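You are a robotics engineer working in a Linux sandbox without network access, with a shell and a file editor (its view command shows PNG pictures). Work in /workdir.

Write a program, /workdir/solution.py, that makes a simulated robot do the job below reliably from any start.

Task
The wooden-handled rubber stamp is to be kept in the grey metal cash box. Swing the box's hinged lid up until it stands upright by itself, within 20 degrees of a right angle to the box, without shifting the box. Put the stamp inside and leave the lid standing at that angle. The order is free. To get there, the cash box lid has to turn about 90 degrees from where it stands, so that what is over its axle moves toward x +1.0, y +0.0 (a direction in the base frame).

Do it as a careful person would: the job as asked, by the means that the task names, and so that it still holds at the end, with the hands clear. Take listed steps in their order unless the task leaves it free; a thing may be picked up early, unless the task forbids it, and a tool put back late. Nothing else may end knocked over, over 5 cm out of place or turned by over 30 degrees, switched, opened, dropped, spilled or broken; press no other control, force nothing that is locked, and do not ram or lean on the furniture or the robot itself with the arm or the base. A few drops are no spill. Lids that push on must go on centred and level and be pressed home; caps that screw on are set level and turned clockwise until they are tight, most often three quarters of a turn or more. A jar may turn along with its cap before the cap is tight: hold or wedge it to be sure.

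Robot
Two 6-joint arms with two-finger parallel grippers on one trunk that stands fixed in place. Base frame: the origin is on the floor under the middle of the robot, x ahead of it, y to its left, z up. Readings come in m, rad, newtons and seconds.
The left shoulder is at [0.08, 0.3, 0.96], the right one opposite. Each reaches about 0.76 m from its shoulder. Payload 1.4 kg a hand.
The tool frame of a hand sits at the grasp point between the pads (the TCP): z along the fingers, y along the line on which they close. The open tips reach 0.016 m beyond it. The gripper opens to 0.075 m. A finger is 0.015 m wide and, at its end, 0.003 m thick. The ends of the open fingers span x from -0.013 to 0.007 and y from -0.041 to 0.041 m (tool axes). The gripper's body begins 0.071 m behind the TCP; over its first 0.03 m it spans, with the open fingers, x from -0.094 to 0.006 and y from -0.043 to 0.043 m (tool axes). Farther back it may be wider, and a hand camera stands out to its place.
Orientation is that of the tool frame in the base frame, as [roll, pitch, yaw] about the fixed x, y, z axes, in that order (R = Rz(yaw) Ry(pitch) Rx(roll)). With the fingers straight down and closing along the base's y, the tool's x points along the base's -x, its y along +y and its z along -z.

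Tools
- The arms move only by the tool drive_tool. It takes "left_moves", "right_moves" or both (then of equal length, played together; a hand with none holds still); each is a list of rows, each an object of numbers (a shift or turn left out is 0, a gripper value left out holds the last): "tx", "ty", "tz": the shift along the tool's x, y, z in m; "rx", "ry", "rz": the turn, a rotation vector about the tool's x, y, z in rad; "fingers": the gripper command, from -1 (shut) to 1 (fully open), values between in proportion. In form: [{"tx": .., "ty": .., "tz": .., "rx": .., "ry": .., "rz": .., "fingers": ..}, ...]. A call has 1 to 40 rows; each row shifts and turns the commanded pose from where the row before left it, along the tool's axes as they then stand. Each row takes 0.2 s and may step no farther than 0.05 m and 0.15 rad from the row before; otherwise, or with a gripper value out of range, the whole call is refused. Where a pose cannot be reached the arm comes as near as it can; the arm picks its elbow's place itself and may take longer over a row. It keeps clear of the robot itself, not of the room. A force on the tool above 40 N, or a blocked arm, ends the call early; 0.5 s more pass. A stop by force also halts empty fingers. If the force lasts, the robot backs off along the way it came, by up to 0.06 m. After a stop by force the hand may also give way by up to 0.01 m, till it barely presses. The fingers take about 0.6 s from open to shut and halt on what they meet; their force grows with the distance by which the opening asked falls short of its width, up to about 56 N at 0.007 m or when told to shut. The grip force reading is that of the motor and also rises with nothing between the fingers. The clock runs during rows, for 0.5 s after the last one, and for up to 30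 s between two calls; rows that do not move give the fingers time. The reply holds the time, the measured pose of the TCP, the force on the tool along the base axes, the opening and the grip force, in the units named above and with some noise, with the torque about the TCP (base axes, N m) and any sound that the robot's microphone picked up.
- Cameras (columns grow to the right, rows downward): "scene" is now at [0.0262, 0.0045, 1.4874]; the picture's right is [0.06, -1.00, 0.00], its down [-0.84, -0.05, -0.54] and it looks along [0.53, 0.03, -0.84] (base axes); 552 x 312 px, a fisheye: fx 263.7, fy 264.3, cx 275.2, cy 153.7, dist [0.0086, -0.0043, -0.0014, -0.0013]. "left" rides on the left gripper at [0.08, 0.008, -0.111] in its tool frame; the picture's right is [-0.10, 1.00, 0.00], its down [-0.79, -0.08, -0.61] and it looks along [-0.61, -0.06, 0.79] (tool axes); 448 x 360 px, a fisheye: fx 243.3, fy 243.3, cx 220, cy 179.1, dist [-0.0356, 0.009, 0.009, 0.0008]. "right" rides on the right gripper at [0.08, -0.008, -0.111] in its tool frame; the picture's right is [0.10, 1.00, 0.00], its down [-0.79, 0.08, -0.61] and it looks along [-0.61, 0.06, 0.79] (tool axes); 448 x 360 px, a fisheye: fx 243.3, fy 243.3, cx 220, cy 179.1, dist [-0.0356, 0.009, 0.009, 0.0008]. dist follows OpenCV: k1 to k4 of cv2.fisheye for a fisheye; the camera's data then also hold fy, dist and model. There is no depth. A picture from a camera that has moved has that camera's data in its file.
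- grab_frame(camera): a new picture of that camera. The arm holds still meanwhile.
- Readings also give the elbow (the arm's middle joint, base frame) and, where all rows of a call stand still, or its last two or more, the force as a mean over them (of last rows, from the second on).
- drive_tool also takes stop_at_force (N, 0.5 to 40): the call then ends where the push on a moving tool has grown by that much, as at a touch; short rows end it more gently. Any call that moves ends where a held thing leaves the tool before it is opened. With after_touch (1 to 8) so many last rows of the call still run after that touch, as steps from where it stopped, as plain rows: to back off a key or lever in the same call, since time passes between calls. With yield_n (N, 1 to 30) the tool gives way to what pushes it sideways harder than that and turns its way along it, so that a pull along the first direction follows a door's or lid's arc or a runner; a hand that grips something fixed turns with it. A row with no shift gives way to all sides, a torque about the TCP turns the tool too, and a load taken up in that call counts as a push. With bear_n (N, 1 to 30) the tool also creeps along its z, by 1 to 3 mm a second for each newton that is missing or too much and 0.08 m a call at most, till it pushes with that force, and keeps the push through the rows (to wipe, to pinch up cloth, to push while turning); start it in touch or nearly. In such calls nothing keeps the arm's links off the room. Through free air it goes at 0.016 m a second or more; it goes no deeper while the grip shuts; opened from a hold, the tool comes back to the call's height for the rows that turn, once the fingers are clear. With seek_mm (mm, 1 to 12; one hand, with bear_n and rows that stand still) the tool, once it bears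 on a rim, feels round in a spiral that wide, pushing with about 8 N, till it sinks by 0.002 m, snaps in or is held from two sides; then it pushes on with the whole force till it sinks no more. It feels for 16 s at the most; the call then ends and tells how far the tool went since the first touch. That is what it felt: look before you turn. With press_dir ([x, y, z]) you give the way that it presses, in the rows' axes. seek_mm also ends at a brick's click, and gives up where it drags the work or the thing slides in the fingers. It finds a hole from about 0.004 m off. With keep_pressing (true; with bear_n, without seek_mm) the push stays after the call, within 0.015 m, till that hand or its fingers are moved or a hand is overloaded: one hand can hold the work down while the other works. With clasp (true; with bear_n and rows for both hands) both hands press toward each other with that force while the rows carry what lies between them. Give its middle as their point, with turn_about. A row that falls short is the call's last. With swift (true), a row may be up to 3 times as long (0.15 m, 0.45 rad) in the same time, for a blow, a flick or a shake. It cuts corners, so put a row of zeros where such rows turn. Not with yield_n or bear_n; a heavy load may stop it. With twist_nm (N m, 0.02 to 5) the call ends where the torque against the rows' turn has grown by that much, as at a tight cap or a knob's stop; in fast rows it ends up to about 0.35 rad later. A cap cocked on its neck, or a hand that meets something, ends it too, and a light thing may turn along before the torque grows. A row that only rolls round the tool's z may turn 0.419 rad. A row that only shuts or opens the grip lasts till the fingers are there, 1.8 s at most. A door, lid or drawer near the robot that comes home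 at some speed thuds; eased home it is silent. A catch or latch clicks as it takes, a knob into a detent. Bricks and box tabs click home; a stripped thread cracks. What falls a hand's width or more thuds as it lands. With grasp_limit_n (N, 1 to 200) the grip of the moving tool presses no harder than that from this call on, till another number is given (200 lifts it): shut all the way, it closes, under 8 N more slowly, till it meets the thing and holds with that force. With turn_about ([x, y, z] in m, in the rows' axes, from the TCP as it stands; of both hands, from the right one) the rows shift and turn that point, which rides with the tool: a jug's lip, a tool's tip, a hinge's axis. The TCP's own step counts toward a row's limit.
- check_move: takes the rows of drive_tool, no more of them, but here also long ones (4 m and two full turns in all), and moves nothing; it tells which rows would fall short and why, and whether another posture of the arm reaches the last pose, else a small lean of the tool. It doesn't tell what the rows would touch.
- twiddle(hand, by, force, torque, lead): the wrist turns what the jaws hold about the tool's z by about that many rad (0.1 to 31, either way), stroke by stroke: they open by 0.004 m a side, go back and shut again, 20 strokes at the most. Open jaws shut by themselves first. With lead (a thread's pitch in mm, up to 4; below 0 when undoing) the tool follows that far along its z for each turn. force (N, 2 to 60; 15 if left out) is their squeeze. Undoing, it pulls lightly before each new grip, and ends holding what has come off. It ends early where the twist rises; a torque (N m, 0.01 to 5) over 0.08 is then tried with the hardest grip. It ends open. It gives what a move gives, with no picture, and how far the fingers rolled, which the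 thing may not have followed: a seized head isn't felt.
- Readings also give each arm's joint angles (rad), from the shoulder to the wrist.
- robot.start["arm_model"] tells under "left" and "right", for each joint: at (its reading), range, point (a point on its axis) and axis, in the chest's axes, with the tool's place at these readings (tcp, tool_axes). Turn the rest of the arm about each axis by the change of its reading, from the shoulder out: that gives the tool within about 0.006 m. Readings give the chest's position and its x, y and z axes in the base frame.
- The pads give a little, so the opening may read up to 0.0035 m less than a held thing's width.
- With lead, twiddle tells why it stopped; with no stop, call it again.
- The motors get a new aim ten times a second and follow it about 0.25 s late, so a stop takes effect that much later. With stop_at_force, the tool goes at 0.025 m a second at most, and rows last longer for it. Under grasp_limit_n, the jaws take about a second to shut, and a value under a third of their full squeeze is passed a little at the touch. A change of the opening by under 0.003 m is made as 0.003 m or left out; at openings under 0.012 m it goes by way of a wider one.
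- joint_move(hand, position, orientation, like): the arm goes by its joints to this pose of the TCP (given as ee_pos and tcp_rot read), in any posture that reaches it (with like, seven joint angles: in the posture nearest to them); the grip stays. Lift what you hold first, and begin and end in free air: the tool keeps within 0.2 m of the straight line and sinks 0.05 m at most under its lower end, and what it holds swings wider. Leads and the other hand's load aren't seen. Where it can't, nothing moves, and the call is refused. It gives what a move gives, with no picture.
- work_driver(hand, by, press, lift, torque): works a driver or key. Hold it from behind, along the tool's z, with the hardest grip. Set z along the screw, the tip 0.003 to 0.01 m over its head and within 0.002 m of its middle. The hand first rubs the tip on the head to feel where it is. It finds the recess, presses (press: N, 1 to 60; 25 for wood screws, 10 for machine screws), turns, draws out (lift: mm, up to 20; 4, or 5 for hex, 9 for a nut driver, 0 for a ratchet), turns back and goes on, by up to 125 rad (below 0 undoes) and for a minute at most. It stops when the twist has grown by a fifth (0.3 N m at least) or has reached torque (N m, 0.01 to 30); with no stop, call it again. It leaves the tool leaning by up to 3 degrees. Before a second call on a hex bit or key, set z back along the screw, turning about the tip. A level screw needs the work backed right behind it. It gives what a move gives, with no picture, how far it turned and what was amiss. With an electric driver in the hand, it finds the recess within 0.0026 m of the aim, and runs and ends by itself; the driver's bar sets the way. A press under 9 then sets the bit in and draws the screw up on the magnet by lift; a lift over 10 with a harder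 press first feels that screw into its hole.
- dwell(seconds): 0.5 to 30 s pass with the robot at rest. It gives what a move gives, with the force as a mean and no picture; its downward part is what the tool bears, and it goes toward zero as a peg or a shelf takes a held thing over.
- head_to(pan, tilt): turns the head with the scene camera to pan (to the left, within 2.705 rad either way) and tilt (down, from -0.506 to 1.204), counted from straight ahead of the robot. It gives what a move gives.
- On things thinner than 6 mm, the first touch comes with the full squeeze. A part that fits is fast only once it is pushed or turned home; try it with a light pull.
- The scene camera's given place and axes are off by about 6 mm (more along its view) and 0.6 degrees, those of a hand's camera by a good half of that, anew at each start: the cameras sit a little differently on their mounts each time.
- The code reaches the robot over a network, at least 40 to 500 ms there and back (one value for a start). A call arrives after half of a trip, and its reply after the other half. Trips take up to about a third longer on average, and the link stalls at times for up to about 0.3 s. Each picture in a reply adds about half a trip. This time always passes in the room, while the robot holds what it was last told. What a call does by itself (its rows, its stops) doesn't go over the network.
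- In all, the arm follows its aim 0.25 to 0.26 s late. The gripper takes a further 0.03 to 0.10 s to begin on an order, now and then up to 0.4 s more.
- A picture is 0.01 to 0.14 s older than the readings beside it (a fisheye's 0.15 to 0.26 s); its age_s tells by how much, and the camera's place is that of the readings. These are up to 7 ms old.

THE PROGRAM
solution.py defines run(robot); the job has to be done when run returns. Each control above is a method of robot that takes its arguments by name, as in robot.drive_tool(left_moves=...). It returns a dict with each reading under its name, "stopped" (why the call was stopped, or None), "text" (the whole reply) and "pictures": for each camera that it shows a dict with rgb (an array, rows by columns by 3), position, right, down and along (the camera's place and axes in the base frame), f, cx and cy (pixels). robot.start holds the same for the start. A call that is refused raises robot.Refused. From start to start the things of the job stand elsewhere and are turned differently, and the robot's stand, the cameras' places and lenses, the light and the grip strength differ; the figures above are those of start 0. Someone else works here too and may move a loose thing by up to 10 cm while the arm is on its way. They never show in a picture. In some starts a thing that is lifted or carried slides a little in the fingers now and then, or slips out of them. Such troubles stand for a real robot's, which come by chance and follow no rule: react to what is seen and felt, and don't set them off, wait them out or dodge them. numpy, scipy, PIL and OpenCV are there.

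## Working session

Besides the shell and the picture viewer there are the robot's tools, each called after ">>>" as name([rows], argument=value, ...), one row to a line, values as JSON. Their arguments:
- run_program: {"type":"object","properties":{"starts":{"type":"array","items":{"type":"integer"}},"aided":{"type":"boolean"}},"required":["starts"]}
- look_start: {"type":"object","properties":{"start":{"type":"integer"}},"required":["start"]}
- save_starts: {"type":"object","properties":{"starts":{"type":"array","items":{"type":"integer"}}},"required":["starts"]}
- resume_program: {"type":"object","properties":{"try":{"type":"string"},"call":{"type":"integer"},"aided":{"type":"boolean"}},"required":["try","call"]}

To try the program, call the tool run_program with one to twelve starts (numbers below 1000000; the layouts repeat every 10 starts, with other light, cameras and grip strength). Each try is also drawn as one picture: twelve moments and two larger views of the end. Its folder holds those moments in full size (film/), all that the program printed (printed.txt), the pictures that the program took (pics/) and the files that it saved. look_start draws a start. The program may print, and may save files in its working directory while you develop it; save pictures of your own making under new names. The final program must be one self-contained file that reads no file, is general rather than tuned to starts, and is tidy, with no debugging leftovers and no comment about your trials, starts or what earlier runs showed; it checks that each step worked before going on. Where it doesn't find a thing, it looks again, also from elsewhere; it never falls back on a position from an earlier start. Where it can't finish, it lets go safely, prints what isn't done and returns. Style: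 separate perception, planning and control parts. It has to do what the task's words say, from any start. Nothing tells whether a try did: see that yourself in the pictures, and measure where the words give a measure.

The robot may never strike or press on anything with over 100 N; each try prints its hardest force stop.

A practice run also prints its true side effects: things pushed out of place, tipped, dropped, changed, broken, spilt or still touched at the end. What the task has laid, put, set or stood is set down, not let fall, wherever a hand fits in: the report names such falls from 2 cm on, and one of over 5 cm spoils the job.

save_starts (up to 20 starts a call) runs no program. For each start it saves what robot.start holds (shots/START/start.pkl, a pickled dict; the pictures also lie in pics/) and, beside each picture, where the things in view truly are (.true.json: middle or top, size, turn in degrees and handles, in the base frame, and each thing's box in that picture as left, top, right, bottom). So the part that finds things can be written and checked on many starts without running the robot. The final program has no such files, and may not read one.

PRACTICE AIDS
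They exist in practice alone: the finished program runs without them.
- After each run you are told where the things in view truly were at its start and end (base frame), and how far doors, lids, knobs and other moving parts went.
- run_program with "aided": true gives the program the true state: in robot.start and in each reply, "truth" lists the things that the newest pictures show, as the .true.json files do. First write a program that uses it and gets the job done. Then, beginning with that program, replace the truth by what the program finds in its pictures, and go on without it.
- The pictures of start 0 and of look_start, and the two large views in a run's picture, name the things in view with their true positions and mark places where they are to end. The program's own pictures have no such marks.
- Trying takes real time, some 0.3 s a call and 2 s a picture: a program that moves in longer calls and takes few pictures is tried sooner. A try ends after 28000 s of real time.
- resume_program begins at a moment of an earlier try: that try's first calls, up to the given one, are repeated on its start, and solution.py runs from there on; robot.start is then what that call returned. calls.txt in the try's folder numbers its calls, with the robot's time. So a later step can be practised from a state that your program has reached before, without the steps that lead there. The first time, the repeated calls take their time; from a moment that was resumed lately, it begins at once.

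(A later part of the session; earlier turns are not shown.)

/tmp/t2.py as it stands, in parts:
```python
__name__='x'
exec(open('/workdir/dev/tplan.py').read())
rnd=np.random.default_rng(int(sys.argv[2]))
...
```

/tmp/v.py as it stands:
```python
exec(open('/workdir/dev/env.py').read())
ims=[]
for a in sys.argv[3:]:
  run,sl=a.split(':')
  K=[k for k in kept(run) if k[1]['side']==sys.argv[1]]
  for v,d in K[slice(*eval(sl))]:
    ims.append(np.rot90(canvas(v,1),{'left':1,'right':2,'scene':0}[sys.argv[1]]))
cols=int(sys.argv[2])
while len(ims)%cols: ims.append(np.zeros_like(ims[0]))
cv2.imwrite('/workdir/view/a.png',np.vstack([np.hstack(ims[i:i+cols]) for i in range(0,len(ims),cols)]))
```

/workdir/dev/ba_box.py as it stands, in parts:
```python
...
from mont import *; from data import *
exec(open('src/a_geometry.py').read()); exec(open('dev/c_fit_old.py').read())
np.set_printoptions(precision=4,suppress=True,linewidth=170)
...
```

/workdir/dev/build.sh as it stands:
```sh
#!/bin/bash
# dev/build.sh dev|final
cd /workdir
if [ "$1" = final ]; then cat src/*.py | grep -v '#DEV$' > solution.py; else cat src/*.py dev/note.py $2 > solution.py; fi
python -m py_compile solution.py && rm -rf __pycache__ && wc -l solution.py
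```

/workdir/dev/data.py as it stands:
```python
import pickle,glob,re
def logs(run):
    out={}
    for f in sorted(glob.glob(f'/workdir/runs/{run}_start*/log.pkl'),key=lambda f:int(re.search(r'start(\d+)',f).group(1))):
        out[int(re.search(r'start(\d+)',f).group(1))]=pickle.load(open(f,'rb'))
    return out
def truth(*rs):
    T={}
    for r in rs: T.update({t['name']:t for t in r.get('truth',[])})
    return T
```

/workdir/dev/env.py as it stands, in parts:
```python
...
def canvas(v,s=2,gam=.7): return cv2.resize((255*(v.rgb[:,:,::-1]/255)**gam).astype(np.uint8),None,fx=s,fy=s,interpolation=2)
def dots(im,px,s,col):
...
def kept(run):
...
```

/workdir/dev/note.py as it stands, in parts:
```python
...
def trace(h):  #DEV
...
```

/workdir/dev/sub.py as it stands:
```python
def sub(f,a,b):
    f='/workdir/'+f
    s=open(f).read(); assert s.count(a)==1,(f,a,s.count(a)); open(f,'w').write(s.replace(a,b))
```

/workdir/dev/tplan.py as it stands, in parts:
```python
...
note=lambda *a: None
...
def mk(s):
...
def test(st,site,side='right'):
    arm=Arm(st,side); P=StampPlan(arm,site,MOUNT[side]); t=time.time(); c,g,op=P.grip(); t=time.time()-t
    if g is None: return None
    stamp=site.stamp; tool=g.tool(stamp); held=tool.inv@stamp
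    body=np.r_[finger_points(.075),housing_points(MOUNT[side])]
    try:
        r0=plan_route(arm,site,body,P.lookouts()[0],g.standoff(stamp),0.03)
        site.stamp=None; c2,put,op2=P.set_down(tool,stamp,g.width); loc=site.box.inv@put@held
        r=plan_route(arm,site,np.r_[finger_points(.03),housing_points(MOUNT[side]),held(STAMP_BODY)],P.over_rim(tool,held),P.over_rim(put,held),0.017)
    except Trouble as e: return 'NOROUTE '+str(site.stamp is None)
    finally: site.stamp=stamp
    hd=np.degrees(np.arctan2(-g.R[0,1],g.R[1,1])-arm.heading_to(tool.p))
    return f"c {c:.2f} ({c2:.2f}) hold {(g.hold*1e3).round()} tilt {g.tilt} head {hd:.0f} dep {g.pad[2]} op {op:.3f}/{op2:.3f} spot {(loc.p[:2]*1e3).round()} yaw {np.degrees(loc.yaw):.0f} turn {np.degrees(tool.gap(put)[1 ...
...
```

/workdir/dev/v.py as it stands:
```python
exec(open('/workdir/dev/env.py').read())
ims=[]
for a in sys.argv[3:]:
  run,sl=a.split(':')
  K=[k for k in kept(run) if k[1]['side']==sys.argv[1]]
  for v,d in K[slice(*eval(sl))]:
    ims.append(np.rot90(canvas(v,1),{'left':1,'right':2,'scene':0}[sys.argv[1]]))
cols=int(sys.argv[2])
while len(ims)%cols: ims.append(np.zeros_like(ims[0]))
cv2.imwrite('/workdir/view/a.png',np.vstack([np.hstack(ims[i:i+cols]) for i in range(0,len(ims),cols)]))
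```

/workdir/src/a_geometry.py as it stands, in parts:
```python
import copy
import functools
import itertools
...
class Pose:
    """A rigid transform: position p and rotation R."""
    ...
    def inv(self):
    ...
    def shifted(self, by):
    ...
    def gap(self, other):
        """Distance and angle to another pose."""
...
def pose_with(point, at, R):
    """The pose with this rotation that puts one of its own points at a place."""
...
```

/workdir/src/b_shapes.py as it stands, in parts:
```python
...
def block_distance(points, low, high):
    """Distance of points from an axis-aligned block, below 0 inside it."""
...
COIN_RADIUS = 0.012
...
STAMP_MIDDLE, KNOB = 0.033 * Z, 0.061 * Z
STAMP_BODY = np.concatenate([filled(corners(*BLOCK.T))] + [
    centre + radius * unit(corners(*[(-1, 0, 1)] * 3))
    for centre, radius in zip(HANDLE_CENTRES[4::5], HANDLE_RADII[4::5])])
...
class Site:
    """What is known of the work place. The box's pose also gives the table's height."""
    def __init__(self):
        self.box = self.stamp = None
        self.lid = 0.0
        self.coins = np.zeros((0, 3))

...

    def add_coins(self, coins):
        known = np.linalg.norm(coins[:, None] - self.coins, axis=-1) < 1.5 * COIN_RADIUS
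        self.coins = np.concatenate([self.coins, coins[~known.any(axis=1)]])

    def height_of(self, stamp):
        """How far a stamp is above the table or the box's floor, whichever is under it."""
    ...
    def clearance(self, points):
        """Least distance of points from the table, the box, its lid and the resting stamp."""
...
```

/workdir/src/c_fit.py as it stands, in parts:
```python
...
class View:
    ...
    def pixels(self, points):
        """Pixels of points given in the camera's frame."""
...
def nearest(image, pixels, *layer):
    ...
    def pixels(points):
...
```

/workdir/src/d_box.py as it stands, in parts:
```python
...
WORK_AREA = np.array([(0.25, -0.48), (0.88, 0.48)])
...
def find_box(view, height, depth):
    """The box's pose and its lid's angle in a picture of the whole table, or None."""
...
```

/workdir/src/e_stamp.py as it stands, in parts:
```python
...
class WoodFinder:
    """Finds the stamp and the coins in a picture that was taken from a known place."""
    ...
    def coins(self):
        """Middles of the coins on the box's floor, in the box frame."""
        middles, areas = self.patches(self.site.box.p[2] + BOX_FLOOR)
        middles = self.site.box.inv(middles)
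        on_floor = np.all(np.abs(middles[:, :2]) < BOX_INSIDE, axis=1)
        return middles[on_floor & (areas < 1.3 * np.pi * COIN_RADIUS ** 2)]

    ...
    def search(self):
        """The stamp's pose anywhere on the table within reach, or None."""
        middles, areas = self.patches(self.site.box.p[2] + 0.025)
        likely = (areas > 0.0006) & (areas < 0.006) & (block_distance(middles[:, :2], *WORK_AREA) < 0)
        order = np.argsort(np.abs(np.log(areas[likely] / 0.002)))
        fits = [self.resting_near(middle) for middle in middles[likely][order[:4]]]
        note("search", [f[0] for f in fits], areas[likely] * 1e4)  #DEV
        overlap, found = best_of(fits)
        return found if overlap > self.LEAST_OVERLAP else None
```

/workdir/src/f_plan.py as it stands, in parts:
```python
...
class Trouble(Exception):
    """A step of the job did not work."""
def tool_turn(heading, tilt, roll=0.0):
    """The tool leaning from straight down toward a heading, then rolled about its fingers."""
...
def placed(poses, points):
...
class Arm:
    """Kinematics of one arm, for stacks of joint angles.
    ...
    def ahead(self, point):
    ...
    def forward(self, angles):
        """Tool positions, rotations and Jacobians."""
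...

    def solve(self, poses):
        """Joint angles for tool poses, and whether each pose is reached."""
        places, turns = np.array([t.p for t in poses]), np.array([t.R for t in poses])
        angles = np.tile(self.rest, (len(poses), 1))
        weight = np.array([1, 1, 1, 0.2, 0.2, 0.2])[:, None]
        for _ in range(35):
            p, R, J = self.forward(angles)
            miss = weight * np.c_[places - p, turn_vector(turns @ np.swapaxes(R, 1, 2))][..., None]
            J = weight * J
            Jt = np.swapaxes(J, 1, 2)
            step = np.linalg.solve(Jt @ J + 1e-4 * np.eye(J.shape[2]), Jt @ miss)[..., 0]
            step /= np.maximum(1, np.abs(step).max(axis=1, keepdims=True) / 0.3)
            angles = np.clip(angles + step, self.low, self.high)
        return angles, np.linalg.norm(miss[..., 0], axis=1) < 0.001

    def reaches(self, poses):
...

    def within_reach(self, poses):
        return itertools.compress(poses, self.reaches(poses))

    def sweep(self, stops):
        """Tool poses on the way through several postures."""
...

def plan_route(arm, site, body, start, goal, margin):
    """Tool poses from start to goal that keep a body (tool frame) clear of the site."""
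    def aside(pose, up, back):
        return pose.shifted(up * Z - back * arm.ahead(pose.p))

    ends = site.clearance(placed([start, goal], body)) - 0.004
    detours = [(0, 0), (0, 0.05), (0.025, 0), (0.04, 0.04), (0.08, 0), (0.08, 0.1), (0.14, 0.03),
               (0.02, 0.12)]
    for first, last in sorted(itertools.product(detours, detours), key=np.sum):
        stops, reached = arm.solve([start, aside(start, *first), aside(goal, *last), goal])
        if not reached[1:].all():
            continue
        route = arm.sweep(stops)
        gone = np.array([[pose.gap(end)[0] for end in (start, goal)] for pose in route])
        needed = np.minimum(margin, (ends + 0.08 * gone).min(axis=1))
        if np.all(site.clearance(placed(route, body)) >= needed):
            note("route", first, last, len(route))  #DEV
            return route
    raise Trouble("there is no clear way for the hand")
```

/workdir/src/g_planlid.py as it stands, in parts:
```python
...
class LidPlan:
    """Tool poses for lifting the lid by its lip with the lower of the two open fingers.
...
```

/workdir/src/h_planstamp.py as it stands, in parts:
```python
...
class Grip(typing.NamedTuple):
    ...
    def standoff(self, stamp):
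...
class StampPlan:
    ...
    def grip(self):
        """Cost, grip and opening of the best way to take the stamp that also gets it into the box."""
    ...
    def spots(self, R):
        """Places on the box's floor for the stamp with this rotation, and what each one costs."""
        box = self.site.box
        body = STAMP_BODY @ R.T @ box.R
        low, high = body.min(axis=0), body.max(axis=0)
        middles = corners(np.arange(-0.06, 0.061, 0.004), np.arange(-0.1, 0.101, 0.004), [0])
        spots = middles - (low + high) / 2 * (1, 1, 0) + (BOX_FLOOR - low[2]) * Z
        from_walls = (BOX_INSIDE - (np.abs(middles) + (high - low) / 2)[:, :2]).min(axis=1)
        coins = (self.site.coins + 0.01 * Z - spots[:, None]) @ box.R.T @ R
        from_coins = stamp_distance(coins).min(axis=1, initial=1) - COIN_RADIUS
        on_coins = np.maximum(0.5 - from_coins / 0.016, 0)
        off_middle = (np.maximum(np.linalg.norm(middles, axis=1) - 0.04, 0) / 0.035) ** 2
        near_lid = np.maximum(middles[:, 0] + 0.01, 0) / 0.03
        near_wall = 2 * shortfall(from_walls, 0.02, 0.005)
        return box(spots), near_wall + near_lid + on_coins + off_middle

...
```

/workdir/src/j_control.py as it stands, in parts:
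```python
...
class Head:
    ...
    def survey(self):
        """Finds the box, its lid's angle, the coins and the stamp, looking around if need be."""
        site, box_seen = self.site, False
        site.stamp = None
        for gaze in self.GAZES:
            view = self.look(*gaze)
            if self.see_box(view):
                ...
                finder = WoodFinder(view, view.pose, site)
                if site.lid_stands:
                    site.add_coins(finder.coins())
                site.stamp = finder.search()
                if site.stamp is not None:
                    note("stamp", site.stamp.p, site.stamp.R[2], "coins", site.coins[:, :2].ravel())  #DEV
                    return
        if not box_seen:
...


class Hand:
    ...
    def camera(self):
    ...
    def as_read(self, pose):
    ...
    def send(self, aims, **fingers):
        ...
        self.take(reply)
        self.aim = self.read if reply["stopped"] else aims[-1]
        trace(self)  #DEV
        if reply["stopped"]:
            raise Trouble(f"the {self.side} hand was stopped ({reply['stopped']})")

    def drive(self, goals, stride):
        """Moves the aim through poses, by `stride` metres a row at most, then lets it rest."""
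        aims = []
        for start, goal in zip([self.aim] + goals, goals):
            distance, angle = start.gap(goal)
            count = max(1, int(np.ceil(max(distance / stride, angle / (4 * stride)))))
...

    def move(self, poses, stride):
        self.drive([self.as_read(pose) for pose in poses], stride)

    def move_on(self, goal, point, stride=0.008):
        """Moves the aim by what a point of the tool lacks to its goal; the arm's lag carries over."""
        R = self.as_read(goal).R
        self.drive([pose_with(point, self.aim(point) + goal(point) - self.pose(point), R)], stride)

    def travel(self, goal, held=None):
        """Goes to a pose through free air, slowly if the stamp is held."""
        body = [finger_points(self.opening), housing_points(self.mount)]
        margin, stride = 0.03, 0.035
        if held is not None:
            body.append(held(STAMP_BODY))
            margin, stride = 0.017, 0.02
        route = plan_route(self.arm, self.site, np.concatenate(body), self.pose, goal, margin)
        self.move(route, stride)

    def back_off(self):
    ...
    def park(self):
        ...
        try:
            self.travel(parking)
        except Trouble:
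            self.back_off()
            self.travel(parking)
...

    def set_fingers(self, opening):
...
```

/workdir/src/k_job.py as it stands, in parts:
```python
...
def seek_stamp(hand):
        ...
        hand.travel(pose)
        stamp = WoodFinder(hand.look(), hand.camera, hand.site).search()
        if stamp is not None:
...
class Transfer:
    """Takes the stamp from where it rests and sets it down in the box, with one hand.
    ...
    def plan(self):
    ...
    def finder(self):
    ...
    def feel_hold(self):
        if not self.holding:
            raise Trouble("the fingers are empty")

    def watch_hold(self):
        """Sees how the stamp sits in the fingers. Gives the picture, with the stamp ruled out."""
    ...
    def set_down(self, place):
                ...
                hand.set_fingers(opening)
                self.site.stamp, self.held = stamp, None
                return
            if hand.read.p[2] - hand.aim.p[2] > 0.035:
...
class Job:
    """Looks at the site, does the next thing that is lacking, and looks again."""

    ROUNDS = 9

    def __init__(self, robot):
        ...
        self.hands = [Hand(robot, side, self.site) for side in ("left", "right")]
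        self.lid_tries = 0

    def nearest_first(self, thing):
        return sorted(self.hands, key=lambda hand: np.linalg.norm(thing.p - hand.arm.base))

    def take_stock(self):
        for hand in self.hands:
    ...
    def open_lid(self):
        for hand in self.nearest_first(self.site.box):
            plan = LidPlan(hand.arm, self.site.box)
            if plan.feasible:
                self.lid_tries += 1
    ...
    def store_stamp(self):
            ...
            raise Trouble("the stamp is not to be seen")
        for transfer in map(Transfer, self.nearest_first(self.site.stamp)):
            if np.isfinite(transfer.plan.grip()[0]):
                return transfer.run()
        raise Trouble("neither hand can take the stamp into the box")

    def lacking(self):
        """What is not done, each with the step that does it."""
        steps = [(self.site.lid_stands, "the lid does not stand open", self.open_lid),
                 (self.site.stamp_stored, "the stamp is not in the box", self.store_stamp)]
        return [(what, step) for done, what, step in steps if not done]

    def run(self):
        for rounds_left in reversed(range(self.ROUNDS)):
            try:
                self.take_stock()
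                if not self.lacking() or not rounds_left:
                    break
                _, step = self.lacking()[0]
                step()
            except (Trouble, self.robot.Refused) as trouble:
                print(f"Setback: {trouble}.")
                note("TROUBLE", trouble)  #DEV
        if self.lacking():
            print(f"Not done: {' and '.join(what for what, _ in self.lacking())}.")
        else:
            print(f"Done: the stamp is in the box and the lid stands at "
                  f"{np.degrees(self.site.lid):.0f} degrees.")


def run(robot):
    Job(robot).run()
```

```bash
cd /workdir
python - <<'EOF'
exec(open('/workdir/dev/sub.py').read())
f='src/f_plan.py'
sub(f,'''    def solve(self, poses):
        """Joint angles for tool poses, and whether each pose is reached."""
''','''    def solve(self, poses, lever=0.2):
        """Joint angles for tool poses, and whether each is reached. A radian weighs `lever` m."""
''')
sub(f,'np.array([1, 1, 1, 0.2, 0.2, 0.2])[:, None]','np.repeat([1, lever], 3)[:, None]')
sub(f,'''            J = weight * J
''','''            J = weight * J
            urge = np.sum(J * miss, axis=1)
            J *= np.where(urge > 0, angles < self.high, angles > self.low)[:, None]
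''')
sub(f,'''    def within_reach(self''','''    def nearest(self, poses):
        """The poses, those beyond reach leaning or drawn in as far as the joints demand."""
        angles, reached = self.solve(poses, lever=0.04)
        return [pose if fine else Pose(p, R)
                for pose, fine, p, R, _ in zip(poses, reached, *self.forward(angles))]

    def within_reach(self''')
s=open('/workdir/'+f).read()
s=s[:s.index('def plan_route')]+'''def plan_route(arm, site, body, start, goal, margins):
    """Tool poses from start to goal that keep a body (tool frame) clear of the site.

    The first of the margins that can be kept is kept, except where an end is closer than that.
    """
    def aside(pose, up, back, out):
        return pose.shifted(up * Z - back * arm.ahead(pose.p) + out * arm.outward * Y)

    ends = site.clearance(placed([start, goal], body)) - 0.004
    detours = [(0, 0, 0), (0.025, 0, 0), (0, 0.05, 0), (0.04, 0.04, 0), (0.08, 0, 0),
               (0.02, 0.12, 0), (0.08, 0.1, 0), (0.14, 0.03, 0), (0.02, 0.1, 0.05),
               (0.03, 0.2, 0.02)]
    pairs = sorted(itertools.product(detours, detours), key=np.sum)
    for margin, (first, last) in itertools.product(margins, pairs):
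        stops, reached = arm.solve([start, aside(start, *first), aside(goal, *last), goal])
        if not reached[1:].all():
            continue
        route = arm.sweep(stops)
        gone = np.array([[pose.gap(end)[0] for end in (start, goal)] for pose in route])
        needed = np.minimum(margin, (ends + 0.08 * gone).min(axis=1))
        if np.all(site.clearance(placed(route, body)) >= needed):
            note("route", margin, first, last, len(route))  #DEV
            return route
    raise Trouble("there is no clear way for the hand")


'''
open('/workdir/'+f,'w').write(s)
f='src/j_control.py'
sub(f,'''        margin, stride = 0.03, 0.035''','''        margins, stride = (0.03, 0.018), 0.035''')
sub(f,'''            margin, stride = 0.017, 0.02
        route = plan_route(self.arm, self.site, np.concatenate(body), self.pose, goal, margin)
        self.move(route, stride)
''','''            margins, stride = (0.017, 0.012), 0.02
        goal, = self.arm.nearest([goal])
        route = plan_route(self.arm, self.site, np.concatenate(body), self.pose, goal, margins)
        self.move(route, stride)
        if self.pose.gap(goal)[0] > 0.035:
            raise Trouble(f"the {self.side} hand did not arrive")
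''')
sub(f,'''        self.aim = self.read if reply["stopped"] else aims[-1]
        trace(self)  #DEV
        if reply["stopped"]:
            raise Trouble(f"the {self.side} hand was stopped ({reply['stopped']})")
''','''        stopped = reply["stopped"] or ("out of reach" in reply["text"] and "out of reach")
        self.aim = self.read if stopped else aims[-1]
        trace(self)  #DEV
        if stopped:
            raise Trouble(f"the {self.side} hand was stopped ({stopped})")
''')
sub(f,'''        aims = []
        for start, goal in zip([self.aim] + goals, goals):
''','''        goals, aims = [self.as_read(goal) for goal in self.arm.nearest(goals)], []
        for start, goal in zip([self.aim] + goals, goals):
''')
sub(f,'def drive(self, goals, stride)','def move(self, goals, stride)')
sub(f,'''    def move(self, poses, stride):
        self.drive([self.as_read(pose) for pose in poses], stride)

''','')
sub(f,'''        """Moves the aim by what a point of the tool lacks to its goal; the arm's lag carries over."""
        R = self.as_read(goal).R
        self.drive([pose_with(point, self.aim(point) + goal(point) - self.pose(point), R)], stride)
''','''        """Moves a point of the tool to its goal, aiming off by as much as the arm lags now."""
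        self.move([goal.shifted(self.aim(point) - self.read(point))], stride)
''')
sub(f,'''            self.travel(parking)
        self.parked = True
''','''            self.travel(parking)
        self.aim, self.parked = self.read, True
''')
f='src/k_job.py'
sub(f,'''    ROUNDS = 9
''','''    ROUNDS, SAME_SETBACKS = 10, 4
''')
sub(f,'''        self.lid_tries = 0

''','''        self.lid_tries, self.stamp_fell = 0, False

''')
sub(f,'''            if np.isfinite(transfer.plan.grip()[0]):
                return transfer.run()
''','''            if np.isfinite(transfer.plan.grip()[0]):
                return transfer.run()
''')
sub(f,'''        if not self.holding:
            raise Trouble("the fingers are empty")
''','''        if not self.holding:
            self.site.stamp_fell = True
            raise Trouble("the fingers are empty")
''')
sub(f,'''        self.lid_tries, self.stamp_fell = 0, False
''','''        self.lid_tries = 0
''')
sub(f,'''                self.site.stamp, self.held = stamp, None
''','''                self.site.stamp, self.site.stamp_fell, self.held = stamp, False, None
''')
sub('src/b_shapes.py','''        self.lid = 0.0
''','''        self.lid, self.stamp_fell = 0.0, False
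''')
s=open('/workdir/'+f).read()
s=s[:s.index('    def lacking')]+'''    def lacking(self):
        """What is not done, each with the step that does it."""
        site = self.site
        steps = [(site.lid_stands, "the lid does not stand open", self.open_lid),
                 (site.stamp_stored, "the stamp is not in the box", self.store_stamp),
                 (not site.stamp_fell, "the stamp fell and was not set down", self.store_stamp)]
        return [(what, step) for done, what, step in steps if not done]

    def run(self):
        setbacks = collections.Counter()
        for rounds_left in reversed(range(self.ROUNDS)):
            try:
                self.take_stock()
                if not self.lacking() or not rounds_left or self.SAME_SETBACKS in setbacks.values():
                    break
                _, step = self.lacking()[0]
                step()
            except (Trouble, self.robot.Refused) as trouble:
                print(f"Setback: {trouble}.")
                setbacks[str(trouble)] += 1
                note("TROUBLE", trouble)  #DEV
        if self.lacking():
            print(f"Not done: {'; '.join(what for what, _ in self.lacking())}.")
        else:
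            angle = np.degrees(self.site.lid)
            print(f"Done: the stamp is in the box and the lid stands at {angle:.0f} degrees.")


def run(robot):
    Job(robot).run()
'''
open('/workdir/'+f,'w').write(s)
sub('src/a_geometry.py','import copy\n','import collections\nimport copy\n')
sub('dev/tplan.py',"g.standoff(stamp),0.03)","arm.nearest([g.standoff(stamp)])[0],(0.03,.018))")
sub('dev/tplan.py',"0.017)","(0.017,.012))")
EOF
cat > /tmp/t3.py <<'EOF'
__name__='x'
exec(open('/workdir/dev/tplan.py').read())
st,site=mk(8); arm=Arm(st,'right')
p=Pose([0.5607,-0.1321,0.8889],Rotation.from_euler('xyz',[-2.817, 0.323, -2.745]).as_matrix())
G=[p.shifted(z*Z) for z in np.arange(9)*.012]+[Pose((.6,.1,z),tool_turn(.65,.8)) for z in np.arange(.83,1,.03)]+[Pose((x,-.1,.83),tool_turn(.3,1.)) for x in np.arange(.74,.9,.03)]
t=time.time(); N=arm.nearest(G); print(time.time()-t)
print([(round(1e3*a.gap(b)[0]),round(np.degrees(a.gap(b)[1]))) for a,b in zip(G,N)], arm.reaches(N).astype(int))
EOF
python /tmp/t3.py
(python /tmp/t2.py moved 1 30 > /tmp/m.txt &  python /tmp/t2.py inbox 0 30 > /tmp/l.txt; wait); grep -e None -e NOROUTE /tmp/m.txt; cat /tmp/l.txt | sed 's/ dep.*//'
```

```text
0.03307080268859863
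[(0, 0), (0, 0), (0, 0), (0, 0), (0, 0), (0, 2), (0, 3), (1, 5), (1, 6), (0, 0), (0, 0), (0, 2), (1, 4), (1, 7), (1, 9), (0, 0), (2, 8), (15, 16), (34, 22), (59, 27), (86, 29)] [1 1 1 1 0 1 1 1 1 1 0 1 1 1 1 1 1 1 1 1 1]
6 [ 251. -259.] up [0. 0. 1.] handle 0 L None
0 [ 143. -144.] up [0. 0. 1.] handle 0 L None
3 [ 200. -243.] up [0. 0. 1.] handle 0 L None
5 [ 145. -154.] up [0. 0. 1.] handle 0 L None
0 [ 28. -65.] up [-0.9  0.  -0.3] handle -143 R c 3.81 (0.72) hold [-18.  0. 10.] tilt 50 head 7
1 [18. 23.] up [-0. -1. -0.] handle 130 L c 2.00 (0.99) hold [ 0. 0. 61.] tilt 25 head -39
2 [22. 30.] up [ 0.9  0.  -0.3] handle -24 L c 0.78 (0.25) hold [18. 0. 10.] tilt 30 head -10
3 [-44.  44.] up [-0.9  0.  -0.3] handle 124 R c 3.67 (1.12) hold [-23.  0. 10.] tilt 60 head -10
4 [-21.  19.] up [0. 1. 0.] handle 67 L c 3.35 (1.63) hold [-23.  0. 10.] tilt 25 head -1
5 [-33.  25.] up [-0. -1. -0.] handle 64 L c 2.95 (0.54) hold [ 0. 0. 61.] tilt 25 head 52
6 [ 34. -52.] up [-0.9  0.  -0.3] handle 23 R c 0.93 (0.35) hold [-18.  0. 10.] tilt 35 head -6
7 [-24.  34.] up [-0. -1. -0.] handle 108 L c 2.99 (0.89) hold [-23.  0. 10.] tilt 25 head 39
8 [-16. -79.] up [-0. -1. -0.] handle 102 R c 3.32 (1.12) hold [ 0. 0. 61.] tilt 35 head 70
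9 [ 4. 57.] up [-0. -1. -0.] handle 25 L c 2.77 (0.63) hold [ 0. 0. 61.] tilt 25 head 39
0 [ -2. -54.] up [-0. -1. -0.] handle 100 R c 8.49 (3.68) hold [ 0. 0. 61.] tilt 45 head 42
1 [-28.   8.] up [ 0.9  0.  -0.3] handle -167 R c 3.99 (1.21) hold [18. 0. 10.] tilt 60 head -28
2 [28. 23.] up [-0. -1. -0.] handle 18 L c 3.11 (1.16) hold [23. 0. 10.] tilt 20 head -53
3 [56. 12.] up [0. 0. 1.] handle 0 L c 1.55 (1.04) hold [ 0. 0. 61.] tilt 40 head 8
4 [ 6. 62.] up [-0.9  0.  -0.3] handle 116 R c 6.68 (2.80) hold [-23.  0. 10.] tilt 65 head -14
5 [38. 25.] up [0. 1. 0.] handle 58 L c 3.36 (1.13) hold [23. 0. 10.] tilt 25 head -18
6 [ 6. 19.] up [-0. -1. -0.] handle 148 R c 4.86 (1.44) hold [ 0. 0. 61.] tilt 40 head -48
7 [-27.  41.] up [0. 1. 0.] handle -39 L c 2.20 (1.10) hold [ 0. 0. 61.] tilt 25 head -21
8 [-22. -63.] up [-0. -1. -0.] handle 56 R c 2.08 (1.09) hold [ 0. 0. 61.] tilt 35 head 23
9 [-30. -72.] up [-0. -1. -0.] handle 17 R c 3.89 (1.75) hold [ 0. 0. 61.] tilt 40 head -18
0 [-40. -21.] up [-0.9  0.  -0.3] handle -135 R c 1.97 (0.81) hold [-18.  0. 10.] tilt 45 head 8
1 [-37.   5.] up [-0. -1. -0.] handle 126 L c 3.86 (1.45) hold [23. 0. 10.] tilt 30 head 52
2 [ 11. -36.] up [ 0.9  0.  -0.3] handle 90 R c 1.32 (0.43) hold [18. 0. 10.] tilt 50 head 48
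3 [-0. 49.] up [0. 0. 1.] handle 0 R c 6.21 (2.50) hold [ 0. 0. 61.] tilt 65 head -13
4 [-3. 83.] up [-0.9  0.  -0.3] handle 7 L c 1.46 (0.36) hold [-18.  0. 10.] tilt 30 head 20
5 [ -0. -67.] up [-0. -1. -0.] handle -142 L c 4.31 (1.06) hold [23. 0. 10.] tilt 25 head -34
6 [25. -8.] up [-0. -1. -0.] handle 47 L c 2.98 (0.88) hold [-23.  0. 10.] tilt 20 head -15
7 [  9. -61.] up [0. 1. 0.] handle 106 R c 7.94 (3.60) hold [ 0. 0. 61.] tilt 45 head 49
8 [38. 21.] up [-0. -1. -0.] handle 96 R c 2.95 (1.13) hold [-23.  0. 10.] tilt 40 head -28
9 [34. -3.] up [-0. -1. -0.] handle 82 R c 4.65 (1.72) hold [-23.  0. 10.] tilt 45 head -46
```

```bash
cd /workdir && python - <<'EOF'
exec(open('/workdir/dev/sub.py').read())
f='src/k_job.py'
sub(f,'''        for transfer in map(Transfer, self.nearest_first(self.site.stamp)):
            if np.isfinite(transfer.plan.grip()[0]):
                return transfer.run()
        raise Trouble("neither hand can take the stamp into the box")
''','''        transfers = [Transfer(hand) for hand in self.hands]
        costs = [transfer.plan.grip()[0] for transfer in transfers]
        note("costs", costs)  #DEV
        if not np.isfinite(min(costs)):
            raise Trouble("neither hand can take the stamp into the box")
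        transfers[np.argmin(costs)].run()
''')
sub(f,'''    def nearest_first(self, thing):
        return sorted(self.hands, key=lambda hand: np.linalg.norm(thing.p - hand.arm.base))

''','')
sub(f,'''        for hand in self.nearest_first(self.site.box):
            plan = LidPlan(hand.arm, self.site.box)
''','''        box = self.site.box
        for hand in sorted(self.hands, key=lambda hand: np.linalg.norm(box.p - hand.arm.base)):
            plan = LidPlan(hand.arm, box)
''')
EOF
cat > dev/hook_dropin.py <<'EOF'
_set = Transfer.set_down
_done = []
def set_down(self, place):
    if _done: return _set(self, place)
    _done.append(1)
    h = self.hand
    if int(h.read.p[0] * 1e4) % 4 == 0: raise Trouble("hook: put it back")
    h.set_fingers(0.04); h.set_fingers(0.0)
    self.feel_hold()
Transfer.set_down = set_down
EOF
dev/build.sh dev dev/hook_dropin.py
```

```text
1631 solution.py
```

>>> run_program(starts=[41,42,43,45,47,49], aided=true)

```text
start 41: the program ran to its end; ended at 211 s after 99 calls; force stops 0; side effects: none; picture: runs/014_start41/film.png
truly, at the start (base frame, m): cash box lid middle [0.598, 0.15, 0.836], turned to -0.0 degrees (shut 0.0, open 105.0); rubber stamp middle [0.65, -0.163, 0.799], turned -25.0 degrees; cash box middle [0.6, 0.15, 0.786], turned -90.0 degrees
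truly, at the end (base frame, m): cash box lid middle [0.73, 0.15, 0.894], turned to 105.0 degrees (shut 0.0, open 105.0); rubber stamp middle [0.585, 0.149, 0.803], turned -30.0 degrees; cash box middle [0.6, 0.15, 0.786], turned -90.0 degrees; coin middle [0.58, 0.2, 0.765], turned -90.0 degrees; coin middle [0.575, 0.12, 0.765], turned -10.0 degrees; coin middle [0.61, 0.165, 0.765], turned -50.0 degrees
truly, parts that move: cash box lid turns from 0 (shut) to 105 (open) degrees: -0 at the start, -0 to 105 on the way, 105 at the end; tweezers leg turns from 0 (shut) to 5 (open) degrees: -0 at the start, -0 to -0 on the way, -0 at the end; holder jaw slides from 0 (shut) to 45 (open) mm: 0 at the start, 0 to 0 on the way, 0 at the end
Setback: the fingers are empty.
Done: the stamp is in the box and the lid stands at 105 degrees.

start 42: the program ran to its end; ended at 216 s after 75 calls; force stops 0; side effects: stamp was dropped, not set down; rubber stamp was let fall 9 cm into its place; picture: runs/014_start42/film.png
truly, at the start (base frame, m): cash box lid middle [0.498, 0.15, 0.836], turned to -0.0 degrees (shut 0.0, open 105.0); rubber stamp middle [0.549, -0.115, 0.799], turned -176.0 degrees; cash box middle [0.5, 0.15, 0.786], turned -90.0 degrees; phone main board middle [0.74, 0.26, 0.761], turned -78.0 degrees; job card middle [0.695, 0.5, 0.76], turned -90.0 degrees; screen cleaning sponge middle [0.8, 0.39, 0.77]
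truly, at the end (base frame, m): cash box lid middle [0.63, 0.15, 0.894], turned to 105.0 degrees (shut 0.0, open 105.0); rubber stamp middle [0.531, 0.077, 0.78], turned -121.0 degrees; cash box middle [0.5, 0.15, 0.786], turned -90.0 degrees; coin middle [0.48, 0.2, 0.765], turned -90.0 degrees; coin middle [0.47, 0.124, 0.765], turned -4.0 degrees; coin middle [0.51, 0.165, 0.765], turned -50.0 degrees; coin middle [0.515, 0.092, 0.765], turned 32.0 degrees
truly, parts that move: cash box lid turns from 0 (shut) to 105 (open) degrees: -0 at the start, -0 to 105 on the way, 105 at the end; tweezers leg turns from 0 (shut) to 5 (open) degrees: -0 at the start, -0 to -0 on the way, -0 at the end; holder clamp knob turns from 0 (shut) to 5400 (open) degrees: 0 at the start, 0 to 0 on the way, 0 at the end
Setback: the fingers are empty.
Setback: neither hand can take the stamp into the box.
Setback: neither hand can take the stamp into the box.
Setback: neither hand can take the stamp into the box.
Setback: neither hand can take the stamp into the box.
Not done: the stamp fell and was not set down.

start 43: the program ran to its end; ended at 224 s after 102 calls; force stops 0; side effects: none; picture: runs/014_start43/film.png
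truly, at the start (base frame, m): cash box lid middle [0.598, 0.15, 0.836], turned to -0.0 degrees (shut 0.0, open 105.0); rubber stamp middle [0.711, -0.085, 0.799], turned 19.0 degrees; cash box middle [0.6, 0.15, 0.786], turned -90.0 degrees
truly, at the end (base frame, m): cash box lid middle [0.73, 0.15, 0.894], turned to 105.0 degrees (shut 0.0, open 105.0); rubber stamp middle [0.597, 0.104, 0.804], turned 54.0 degrees; cash box middle [0.6, 0.15, 0.786], turned -90.0 degrees; coin middle [0.58, 0.2, 0.765], turned -90.0 degrees; coin middle [0.576, 0.12, 0.765], turned -10.0 degrees; coin middle [0.61, 0.165, 0.765], turned -50.0 degrees
truly, parts that move: cash box lid turns from 0 (shut) to 105 (open) degrees: -0 at the start, -0 to 105 on the way, 105 at the end; tweezers leg turns from 0 (shut) to 5 (open) degrees: -0 at the start, -0 to -0 on the way, -0 at the end; holder clamp knob turns from 0 (shut) to 5400 (open) degrees: 0 at the start, 0 to 0 on the way, 0 at the end
Setback: hook: put it back.
Done: the stamp is in the box and the lid stands at 105 degrees.

start 45: the program ran to its end; ended at 208 s after 94 calls; force stops 0; side effects: stamp was dropped, not set down; rubber stamp was let fall 7 cm into its place; picture: runs/014_start45/film.png
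truly, at the start (base frame, m): cash box lid middle [0.598, 0.15, 0.836], turned to -0.0 degrees (shut 0.0, open 105.0); rubber stamp middle [0.664, -0.042, 0.799], turned 86.0 degrees; cash box middle [0.6, 0.15, 0.786], turned -90.0 degrees
truly, at the end (base frame, m): cash box lid middle [0.73, 0.15, 0.894], turned to 105.0 degrees (shut 0.0, open 105.0); rubber stamp middle [0.562, 0.162, 0.803], turned 105.0 degrees; cash box middle [0.6, 0.15, 0.786], turned -90.0 degrees; coin middle [0.58, 0.2, 0.765], turned -90.0 degrees; coin middle [0.575, 0.12, 0.765], turned -10.0 degrees; coin middle [0.61, 0.165, 0.765], turned -50.0 degrees; coin middle [0.615, 0.09, 0.765], turned 30.0 degrees
truly, parts that move: cash box lid turns from 0 (shut) to 105 (open) degrees: -0 at the start, -0 to 105 on the way, 105 at the end; tweezers leg turns from 0 (shut) to 5 (open) degrees: -0 at the start, -0 to -0 on the way, -0 at the end
Setback: the fingers are empty.
Done: the stamp is in the box and the lid stands at 105 degrees.

start 47: the program ran to its end; ended at 173 s after 75 calls; force stops 0; side effects: stamp was dropped, not set down; rubber stamp was let fall 10 cm into its place; picture: runs/014_start47/film.png
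truly, at the start (base frame, m): cash box lid middle [0.598, 0.1, 0.836], turned to -0.0 degrees (shut 0.0, open 105.0); rubber stamp middle [0.682, -0.16, 0.799], turned 177.0 degrees; cash box middle [0.6, 0.1, 0.786], turned -90.0 degrees; job card middle [0.795, 0.45, 0.76], turned -90.0 degrees
truly, at the end (base frame, m): cash box lid middle [0.73, 0.1, 0.894], turned to 105.0 degrees (shut 0.0, open 105.0); rubber stamp middle [0.633, 0.02, 0.78], turned -104.0 degrees; cash box middle [0.6, 0.1, 0.786], turned -90.0 degrees; coin middle [0.58, 0.15, 0.765], turned -90.0 degrees; coin middle [0.575, 0.07, 0.765], turned -10.0 degrees; coin middle [0.61, 0.115, 0.765], turned -50.0 degrees
truly, parts that move: cash box lid turns from 0 (shut) to 105 (open) degrees: -0 at the start, -0 to 105 on the way, 105 at the end; tweezers leg turns from 0 (shut) to 5 (open) degrees: -0 at the start, -0 to -0 on the way, -0 at the end; holder clamp knob turns from 0 (shut) to 5400 (open) degrees: 0 at the start, 0 to 0 on the way, 0 at the end
Setback: the fingers are empty.
Setback: neither hand can take the stamp into the box.
Setback: neither hand can take the stamp into the box.
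Setback: neither hand can take the stamp into the box.
Setback: neither hand can take the stamp into the box.
Not done: the stamp fell and was not set down.

start 49: the program ran to its end; ended at 269 s after 105 calls; force stops 0; side effects: none; picture: runs/014_start49/film.png
truly, at the start (base frame, m): cash box lid middle [0.548, 0.1, 0.836], turned to -0.0 degrees (shut 0.0, open 105.0); rubber stamp middle [0.679, -0.085, 0.799], turned -78.0 degrees; cash box middle [0.55, 0.1, 0.786], turned -90.0 degrees; job card middle [0.745, 0.45, 0.76], turned -90.0 degrees; phone main board middle [0.79, 0.21, 0.761], turned -78.0 degrees
truly, at the end (base frame, m): cash box lid middle [0.681, 0.1, 0.894], turned to 105.0 degrees (shut 0.0, open 105.0); rubber stamp middle [0.518, 0.119, 0.803], turned -59.0 degrees; cash box middle [0.551, 0.1, 0.786], turned -90.0 degrees; coin middle [0.53, 0.15, 0.765], turned -90.0 degrees; coin middle [0.561, 0.115, 0.765], turned -50.0 degrees; coin middle [0.526, 0.07, 0.765], turned -10.0 degrees; coin middle [0.566, 0.04, 0.765], turned 30.0 degrees
truly, parts that move: cash box lid turns from 0 (shut) to 105 (open) degrees: -0 at the start, -0 to 105 on the way, 105 at the end; tweezers leg turns from 0 (shut) to 5 (open) degrees: -0 at the start, -0 to -0 on the way, -0 at the end
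Setback: hook: put it back.
Done: the stamp is in the box and the lid stands at 105 degrees.
```

```bash
cd /workdir && grep -B5 -A300 -m1 TROUBLE runs/014_start45/notes.txt | grep -e ' \. ' -e TROUBLE -e ^grip -e ^spot -e ^costs| sed 's/105.0 \[[^]]*\] -90.0//; s/F \[[^]]*\]//; s/lag \[[^]]*\]//' | cut -c1-150; for s in 41 42 47; do grep -B1 -A300 -m1 TROUBLE runs/014_start$s/notes.txt | grep -e ' \. ' -e ^stamp -e ^search| sed 's/105.0 \[[^]]*\] -90.0//; s/F \[[^]]*\]//; s/lag \[[^]]*\]//' | cut -c1-110 | sed -n 2,4p; done
```

```text
   . r 123.6 [0.5584 0.1684 0.8892]   op 0.0395  [0.559 0.163 0.803] 104.0 0
   . r 125.3 [0.5589 0.1688 0.8899]   op 0.0  [0.559 0.163 0.803] 104.0 0
   . r 127.1 [0.559  0.169  0.8891]   op 0.0665  [0.559 0.163 0.803] 104.0 0
   . r 129.5 [0.5472 0.1586 0.942 ]   op 0.0665  [0.559 0.163 0.803] 104.0 0
TROUBLE the fingers are empty
   . r 135.7 [ 0.3035 -0.3193  0.9755]   op 0.0665  [0.559 0.163 0.803] 104.0 0
costs [0.5832 1.1953]
   . l 155.5 [0.5136 0.3106 0.9451]   op 0.0749  [0.559 0.163 0.803] 104.0 0
grip [0.    0.    0.061] 40 [-0.002  0.     0.   ] 0.067
   . l 165.3 [0.519  0.1836 0.8897]   op 0.0749  [0.559 0.163 0.803] 104.0 0
   . l 169.4 [0.5188 0.1836 0.8901]   op 0.0669  [0.559 0.163 0.803] 104.0 0
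   . l 171.6 [0.5312 0.1771 0.8483]   op 0.0669  [0.559 0.163 0.803] 104.0 0
   . l 173.6 [0.5386 0.173  0.8276]   op 0.0669  [0.559 0.163 0.803] 104.0 0
   . l 175.7 [0.558  0.1683 0.8214]   op 0.0669  [0.559 0.163 0.803] 104.0 0
   . l 177.3 [0.5556 0.1685 0.8197]   op 0.0669  [0.559 0.163 0.803] 104.0 0
   . l 179.5 [0.5553 0.1697 0.8175]   op 0.0289  [0.559 0.163 0.803] 104.0 0
   . l 182.7 [0.5519 0.1717 0.8772]   op 0.0289  [0.554 0.164 0.862] 104.0 1
spot 0.877 [-0.04   0.012  0.004] 0.067
   . l 185.4 [0.5575 0.1702 0.8843]   op 0.0289  [0.56  0.161 0.869] 104.0 1
   . l 189.8 [0.5623 0.1698 0.8648]   op 0.0289  [0.561 0.163 0.853] 105.0 2
   . l 192.5 [0.562 0.17  0.84 ]   op 0.0289  [0.561 0.163 0.828] 105.0 2
   . l 194.0 [0.5606 0.1702 0.823 ]   op 0.0289  [0.56  0.164 0.811] 105.0 2
   . l 195.3 [0.56   0.1701 0.8181]   op 0.0289  [0.559 0.164 0.806] 105.0 2
   . l 196.6 [0.5624 0.1691 0.8158]   op 0.0289  [0.562 0.162 0.804] 105.0 2
   . l 198.3 [0.5624 0.1686 0.8157]   op 0.0669  [0.562 0.162 0.803] 105.0 0
   . l 200.7 [0.5473 0.1732 0.8773]   op 0.0669  [0.562 0.162 0.803] 105.0 0
   . l 205.0 [0.3021 0.3169 0.9777]   op 0.0669  [0.562 0.162 0.803] 105.0 0
   . r 132.2 [ 0.304  -0.3192  0.9836]   op 0.067  [0.58  0.087 0.803] -1.0 0
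search [0.8765] [22.0888]
stamp [0.5937 0.0886 0.7609] [-0.0798 -0.0172  0.9967] coins [ 0.0148 -0.0612  0.0101  0.0145 -0.0204  0.0502 
   . r 141.3 [ 0.3042 -0.3176  0.978 ]   op 0.0672  [0.531 0.077 0.78 ] -121.0 92
search [0.6432 0.7455 0.7449 0.552 ] [27.0961  6.3889  7.6488  6.5701]
stamp [0.5027 0.1128 0.7569] [-0.0683  0.9826  0.1729] coins [ 0.0149 -0.0597  0.0097  0.0151 -0.0207  0.0493 
   . r 125.3 [ 0.3022 -0.3189  0.9708]   op 0.0675  [0.633 0.02  0.78 ] -104.0 91
search [0.7573 0.7568] [7.9425 8.8984]
stamp [0.601  0.0354 0.7628] [-0.039  -0.9991 -0.0155] coins [ 0.0136 -0.0599  0.009   0.0158 -0.0213  0.0511 
```

```bash
cd /workdir && cat > /tmp/t4.py <<'EOF'
exec(open('/workdir/dev/env.py').read())
note=print
ims=[]
for run in ('014_start42','014_start47','012_start30','012_start34'):
    K=kept(run); v,d=K[-1]; hd=[d for v_,d in K if d['side']!='scene'][-1]
    site=Site(); site.coins=hd['coins']; note=lambda *a:None
    site.box,site.lid=find_box(v,hd['box'].p[2],.005); note=print
    f=WoodFinder(v,v.pose,site); s=f.search(); print(s(0.039*Z))
    c=v.pixels(v.pose.inv(site.box.p)).astype(int); S=4
    im=canvas(v,S); w=cv2.resize(np.uint8(255*f.wood),None,fx=S,fy=S,interpolation=0); w=np.dstack([w]*3)
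    dots(w,v.pixels(v.pose.inv(s(STAMP_BODY))),S,(0,0,255))
    sl=np.s_[(c[1]-45)*S:(c[1]+35)*S,(c[0]-50)*S:(c[0]+50)*S]
    ims.append(np.vstack([im[sl],w[sl]]))
cv2.imwrite('view/a.png',np.hstack(ims))
EOF
python /tmp/t4.py
```

```text
search [np.float64(0.6369198806703964), np.float64(0.743208512294962), np.float64(0.7427430090020961)] [27.2952  7.645   6.4622]
[0.5353 0.0924 0.7636]
search [np.float64(0.7595423935016014), np.float64(0.7661688420819347)] [7.8202 9.0201]
[0.6387 0.0264 0.7623]
search [np.float64(0.8622272899397875)] [26.422]
[0.6215 0.0688 0.7825]
search [np.float64(0.8458318624868241)] [26.782]
[0.6218 0.0604 0.767 ]
```

View /workdir/view/a.png

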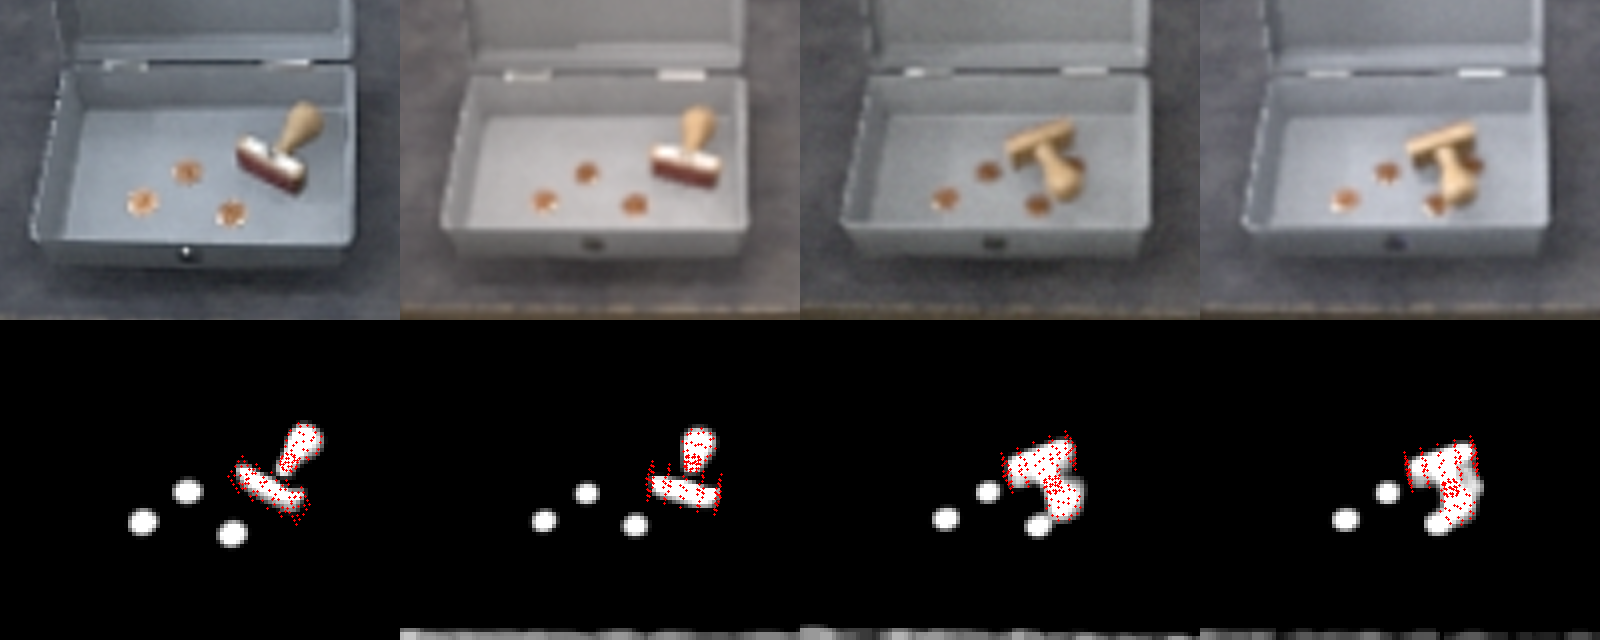

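```bash
cd /workdir && python - <<'EOF'
exec(open('/workdir/dev/sub.py').read())
f='src/e_stamp.py'
sub(f,'''        likely = (areas > 0.0006) & (areas < 0.006) & (block_distance(middles[:, :2], *WORK_AREA) < 0)
''','''        within_reach = block_distance(middles[:, :2], *WORK_AREA) < 0
        likely = within_reach & (areas > 0.0005) & (areas < 0.006)
''')
sub(f,'areas < 1.3 * np.pi','areas < 2 * np.pi')
s=open('/workdir/'+f).read().rstrip('\n')
open('/workdir/'+f,'w').write(s+'''

    def search_from_afar(self):
        """Like `search`, but the stamp's distance is taken from its floor, not from its size."""
        stamp = self.search()
        if stamp is None:
            return None
        sight = stamp(STAMP_MIDDLE) - self.camera.p
        return stamp.shifted(-self.site.height_of(stamp) * sight / sight[2])


''')
sub('src/j_control.py','''                if site.lid_stands:
                    site.add_coins(finder.coins())
                site.stamp = finder.search()
                if site.stamp is not None:
''','''                site.stamp = finder.search_from_afar()
                if site.stamp is not None:
                    if site.lid_stands and not site.stamp_stored:
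                        site.coins = finder.coins()
''')
sub('src/k_job.py','hand.site).search()','hand.site).search_from_afar()')
sub('src/b_shapes.py','''    def add_coins(self, coins):
        known = np.linalg.norm(coins[:, None] - self.coins, axis=-1) < 1.5 * COIN_RADIUS
        self.coins = np.concatenate([self.coins, coins[~known.any(axis=1)]])

''','')
EOF
cat > /tmp/t5.py <<'EOF'
__name__='x'
exec(open('/workdir/dev/tplan.py').read())
for run in ('014_start42','014_start47','012_start30','012_start34','012_start36'):
    K=kept(run); v,d=K[-1]; hd=[d for v_,d in K if d['side']!='scene'][-1]
    st,site=mk(int(run[-1])); site.coins=hd['coins']
    site.box,site.lid=find_box(v,hd['box'].p[2],.005)
    site.stamp=WoodFinder(v,v.pose,site).search_from_afar(); print(run,site.box.inv(site.stamp(.039*Z)))
    for side in ('left','right'): print('  ',str(test(st,site,side)).split(' top')[0])
EOF
python /tmp/t5.py
```

```text
014_start42 [ 0.0219 -0.0717  0.0281]
   c 3.37 (0.94) hold [-23.   0.  10.] tilt 5 head -96 dep 0.01 op 0.046/0.056 spot [-39.  11.] yaw 126 turn 69
   c 3.66 (1.86) hold [-23.   0.  10.] tilt 30 head 16 dep 0.01 op 0.046/0.056 spot [ -1. -20.] yaw 49 turn 13
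014_start47 [ 0.0285 -0.0796  0.0201]
   None
   None
012_start30 [ 0.0059 -0.0429  0.0204]
   c 3.58 (1.42) hold [ 0.  0. 61.] tilt 35 head 29 dep 0.01 op 0.067/0.067 spot [ 35. -32.] yaw -69 turn 7
   c 4.54 (2.13) hold [ 0.  0. 61.] tilt 40 head -7 dep 0.01 op 0.057/0.049 spot [ 35. -26.] yaw -60 turn 3
012_start34 [ 0.0007 -0.0431  0.0203]
   c 2.97 (1.14) hold [ 0.  0. 61.] tilt 35 head 44 dep 0.01 op 0.067/0.067 spot [ 35. -14.] yaw -103 turn 30
   c 4.71 (2.73) hold [ 0.  0. 61.] tilt 40 head -15 dep 0.01 op 0.067/0.067 spot [ 37. -43.] yaw -82 turn 10
012_start36 [ 0.1653 -0.1521  0.017 ]
   None
   c 6.20 (2.59) hold [-23.   0.  10.] tilt 45 head -12 dep 0.01 op 0.056/0.056 spot [ 36. -19.] yaw 70 turn 68
```

```bash
cd /workdir && dev/build.sh dev
```

```text
1626 solution.py
```

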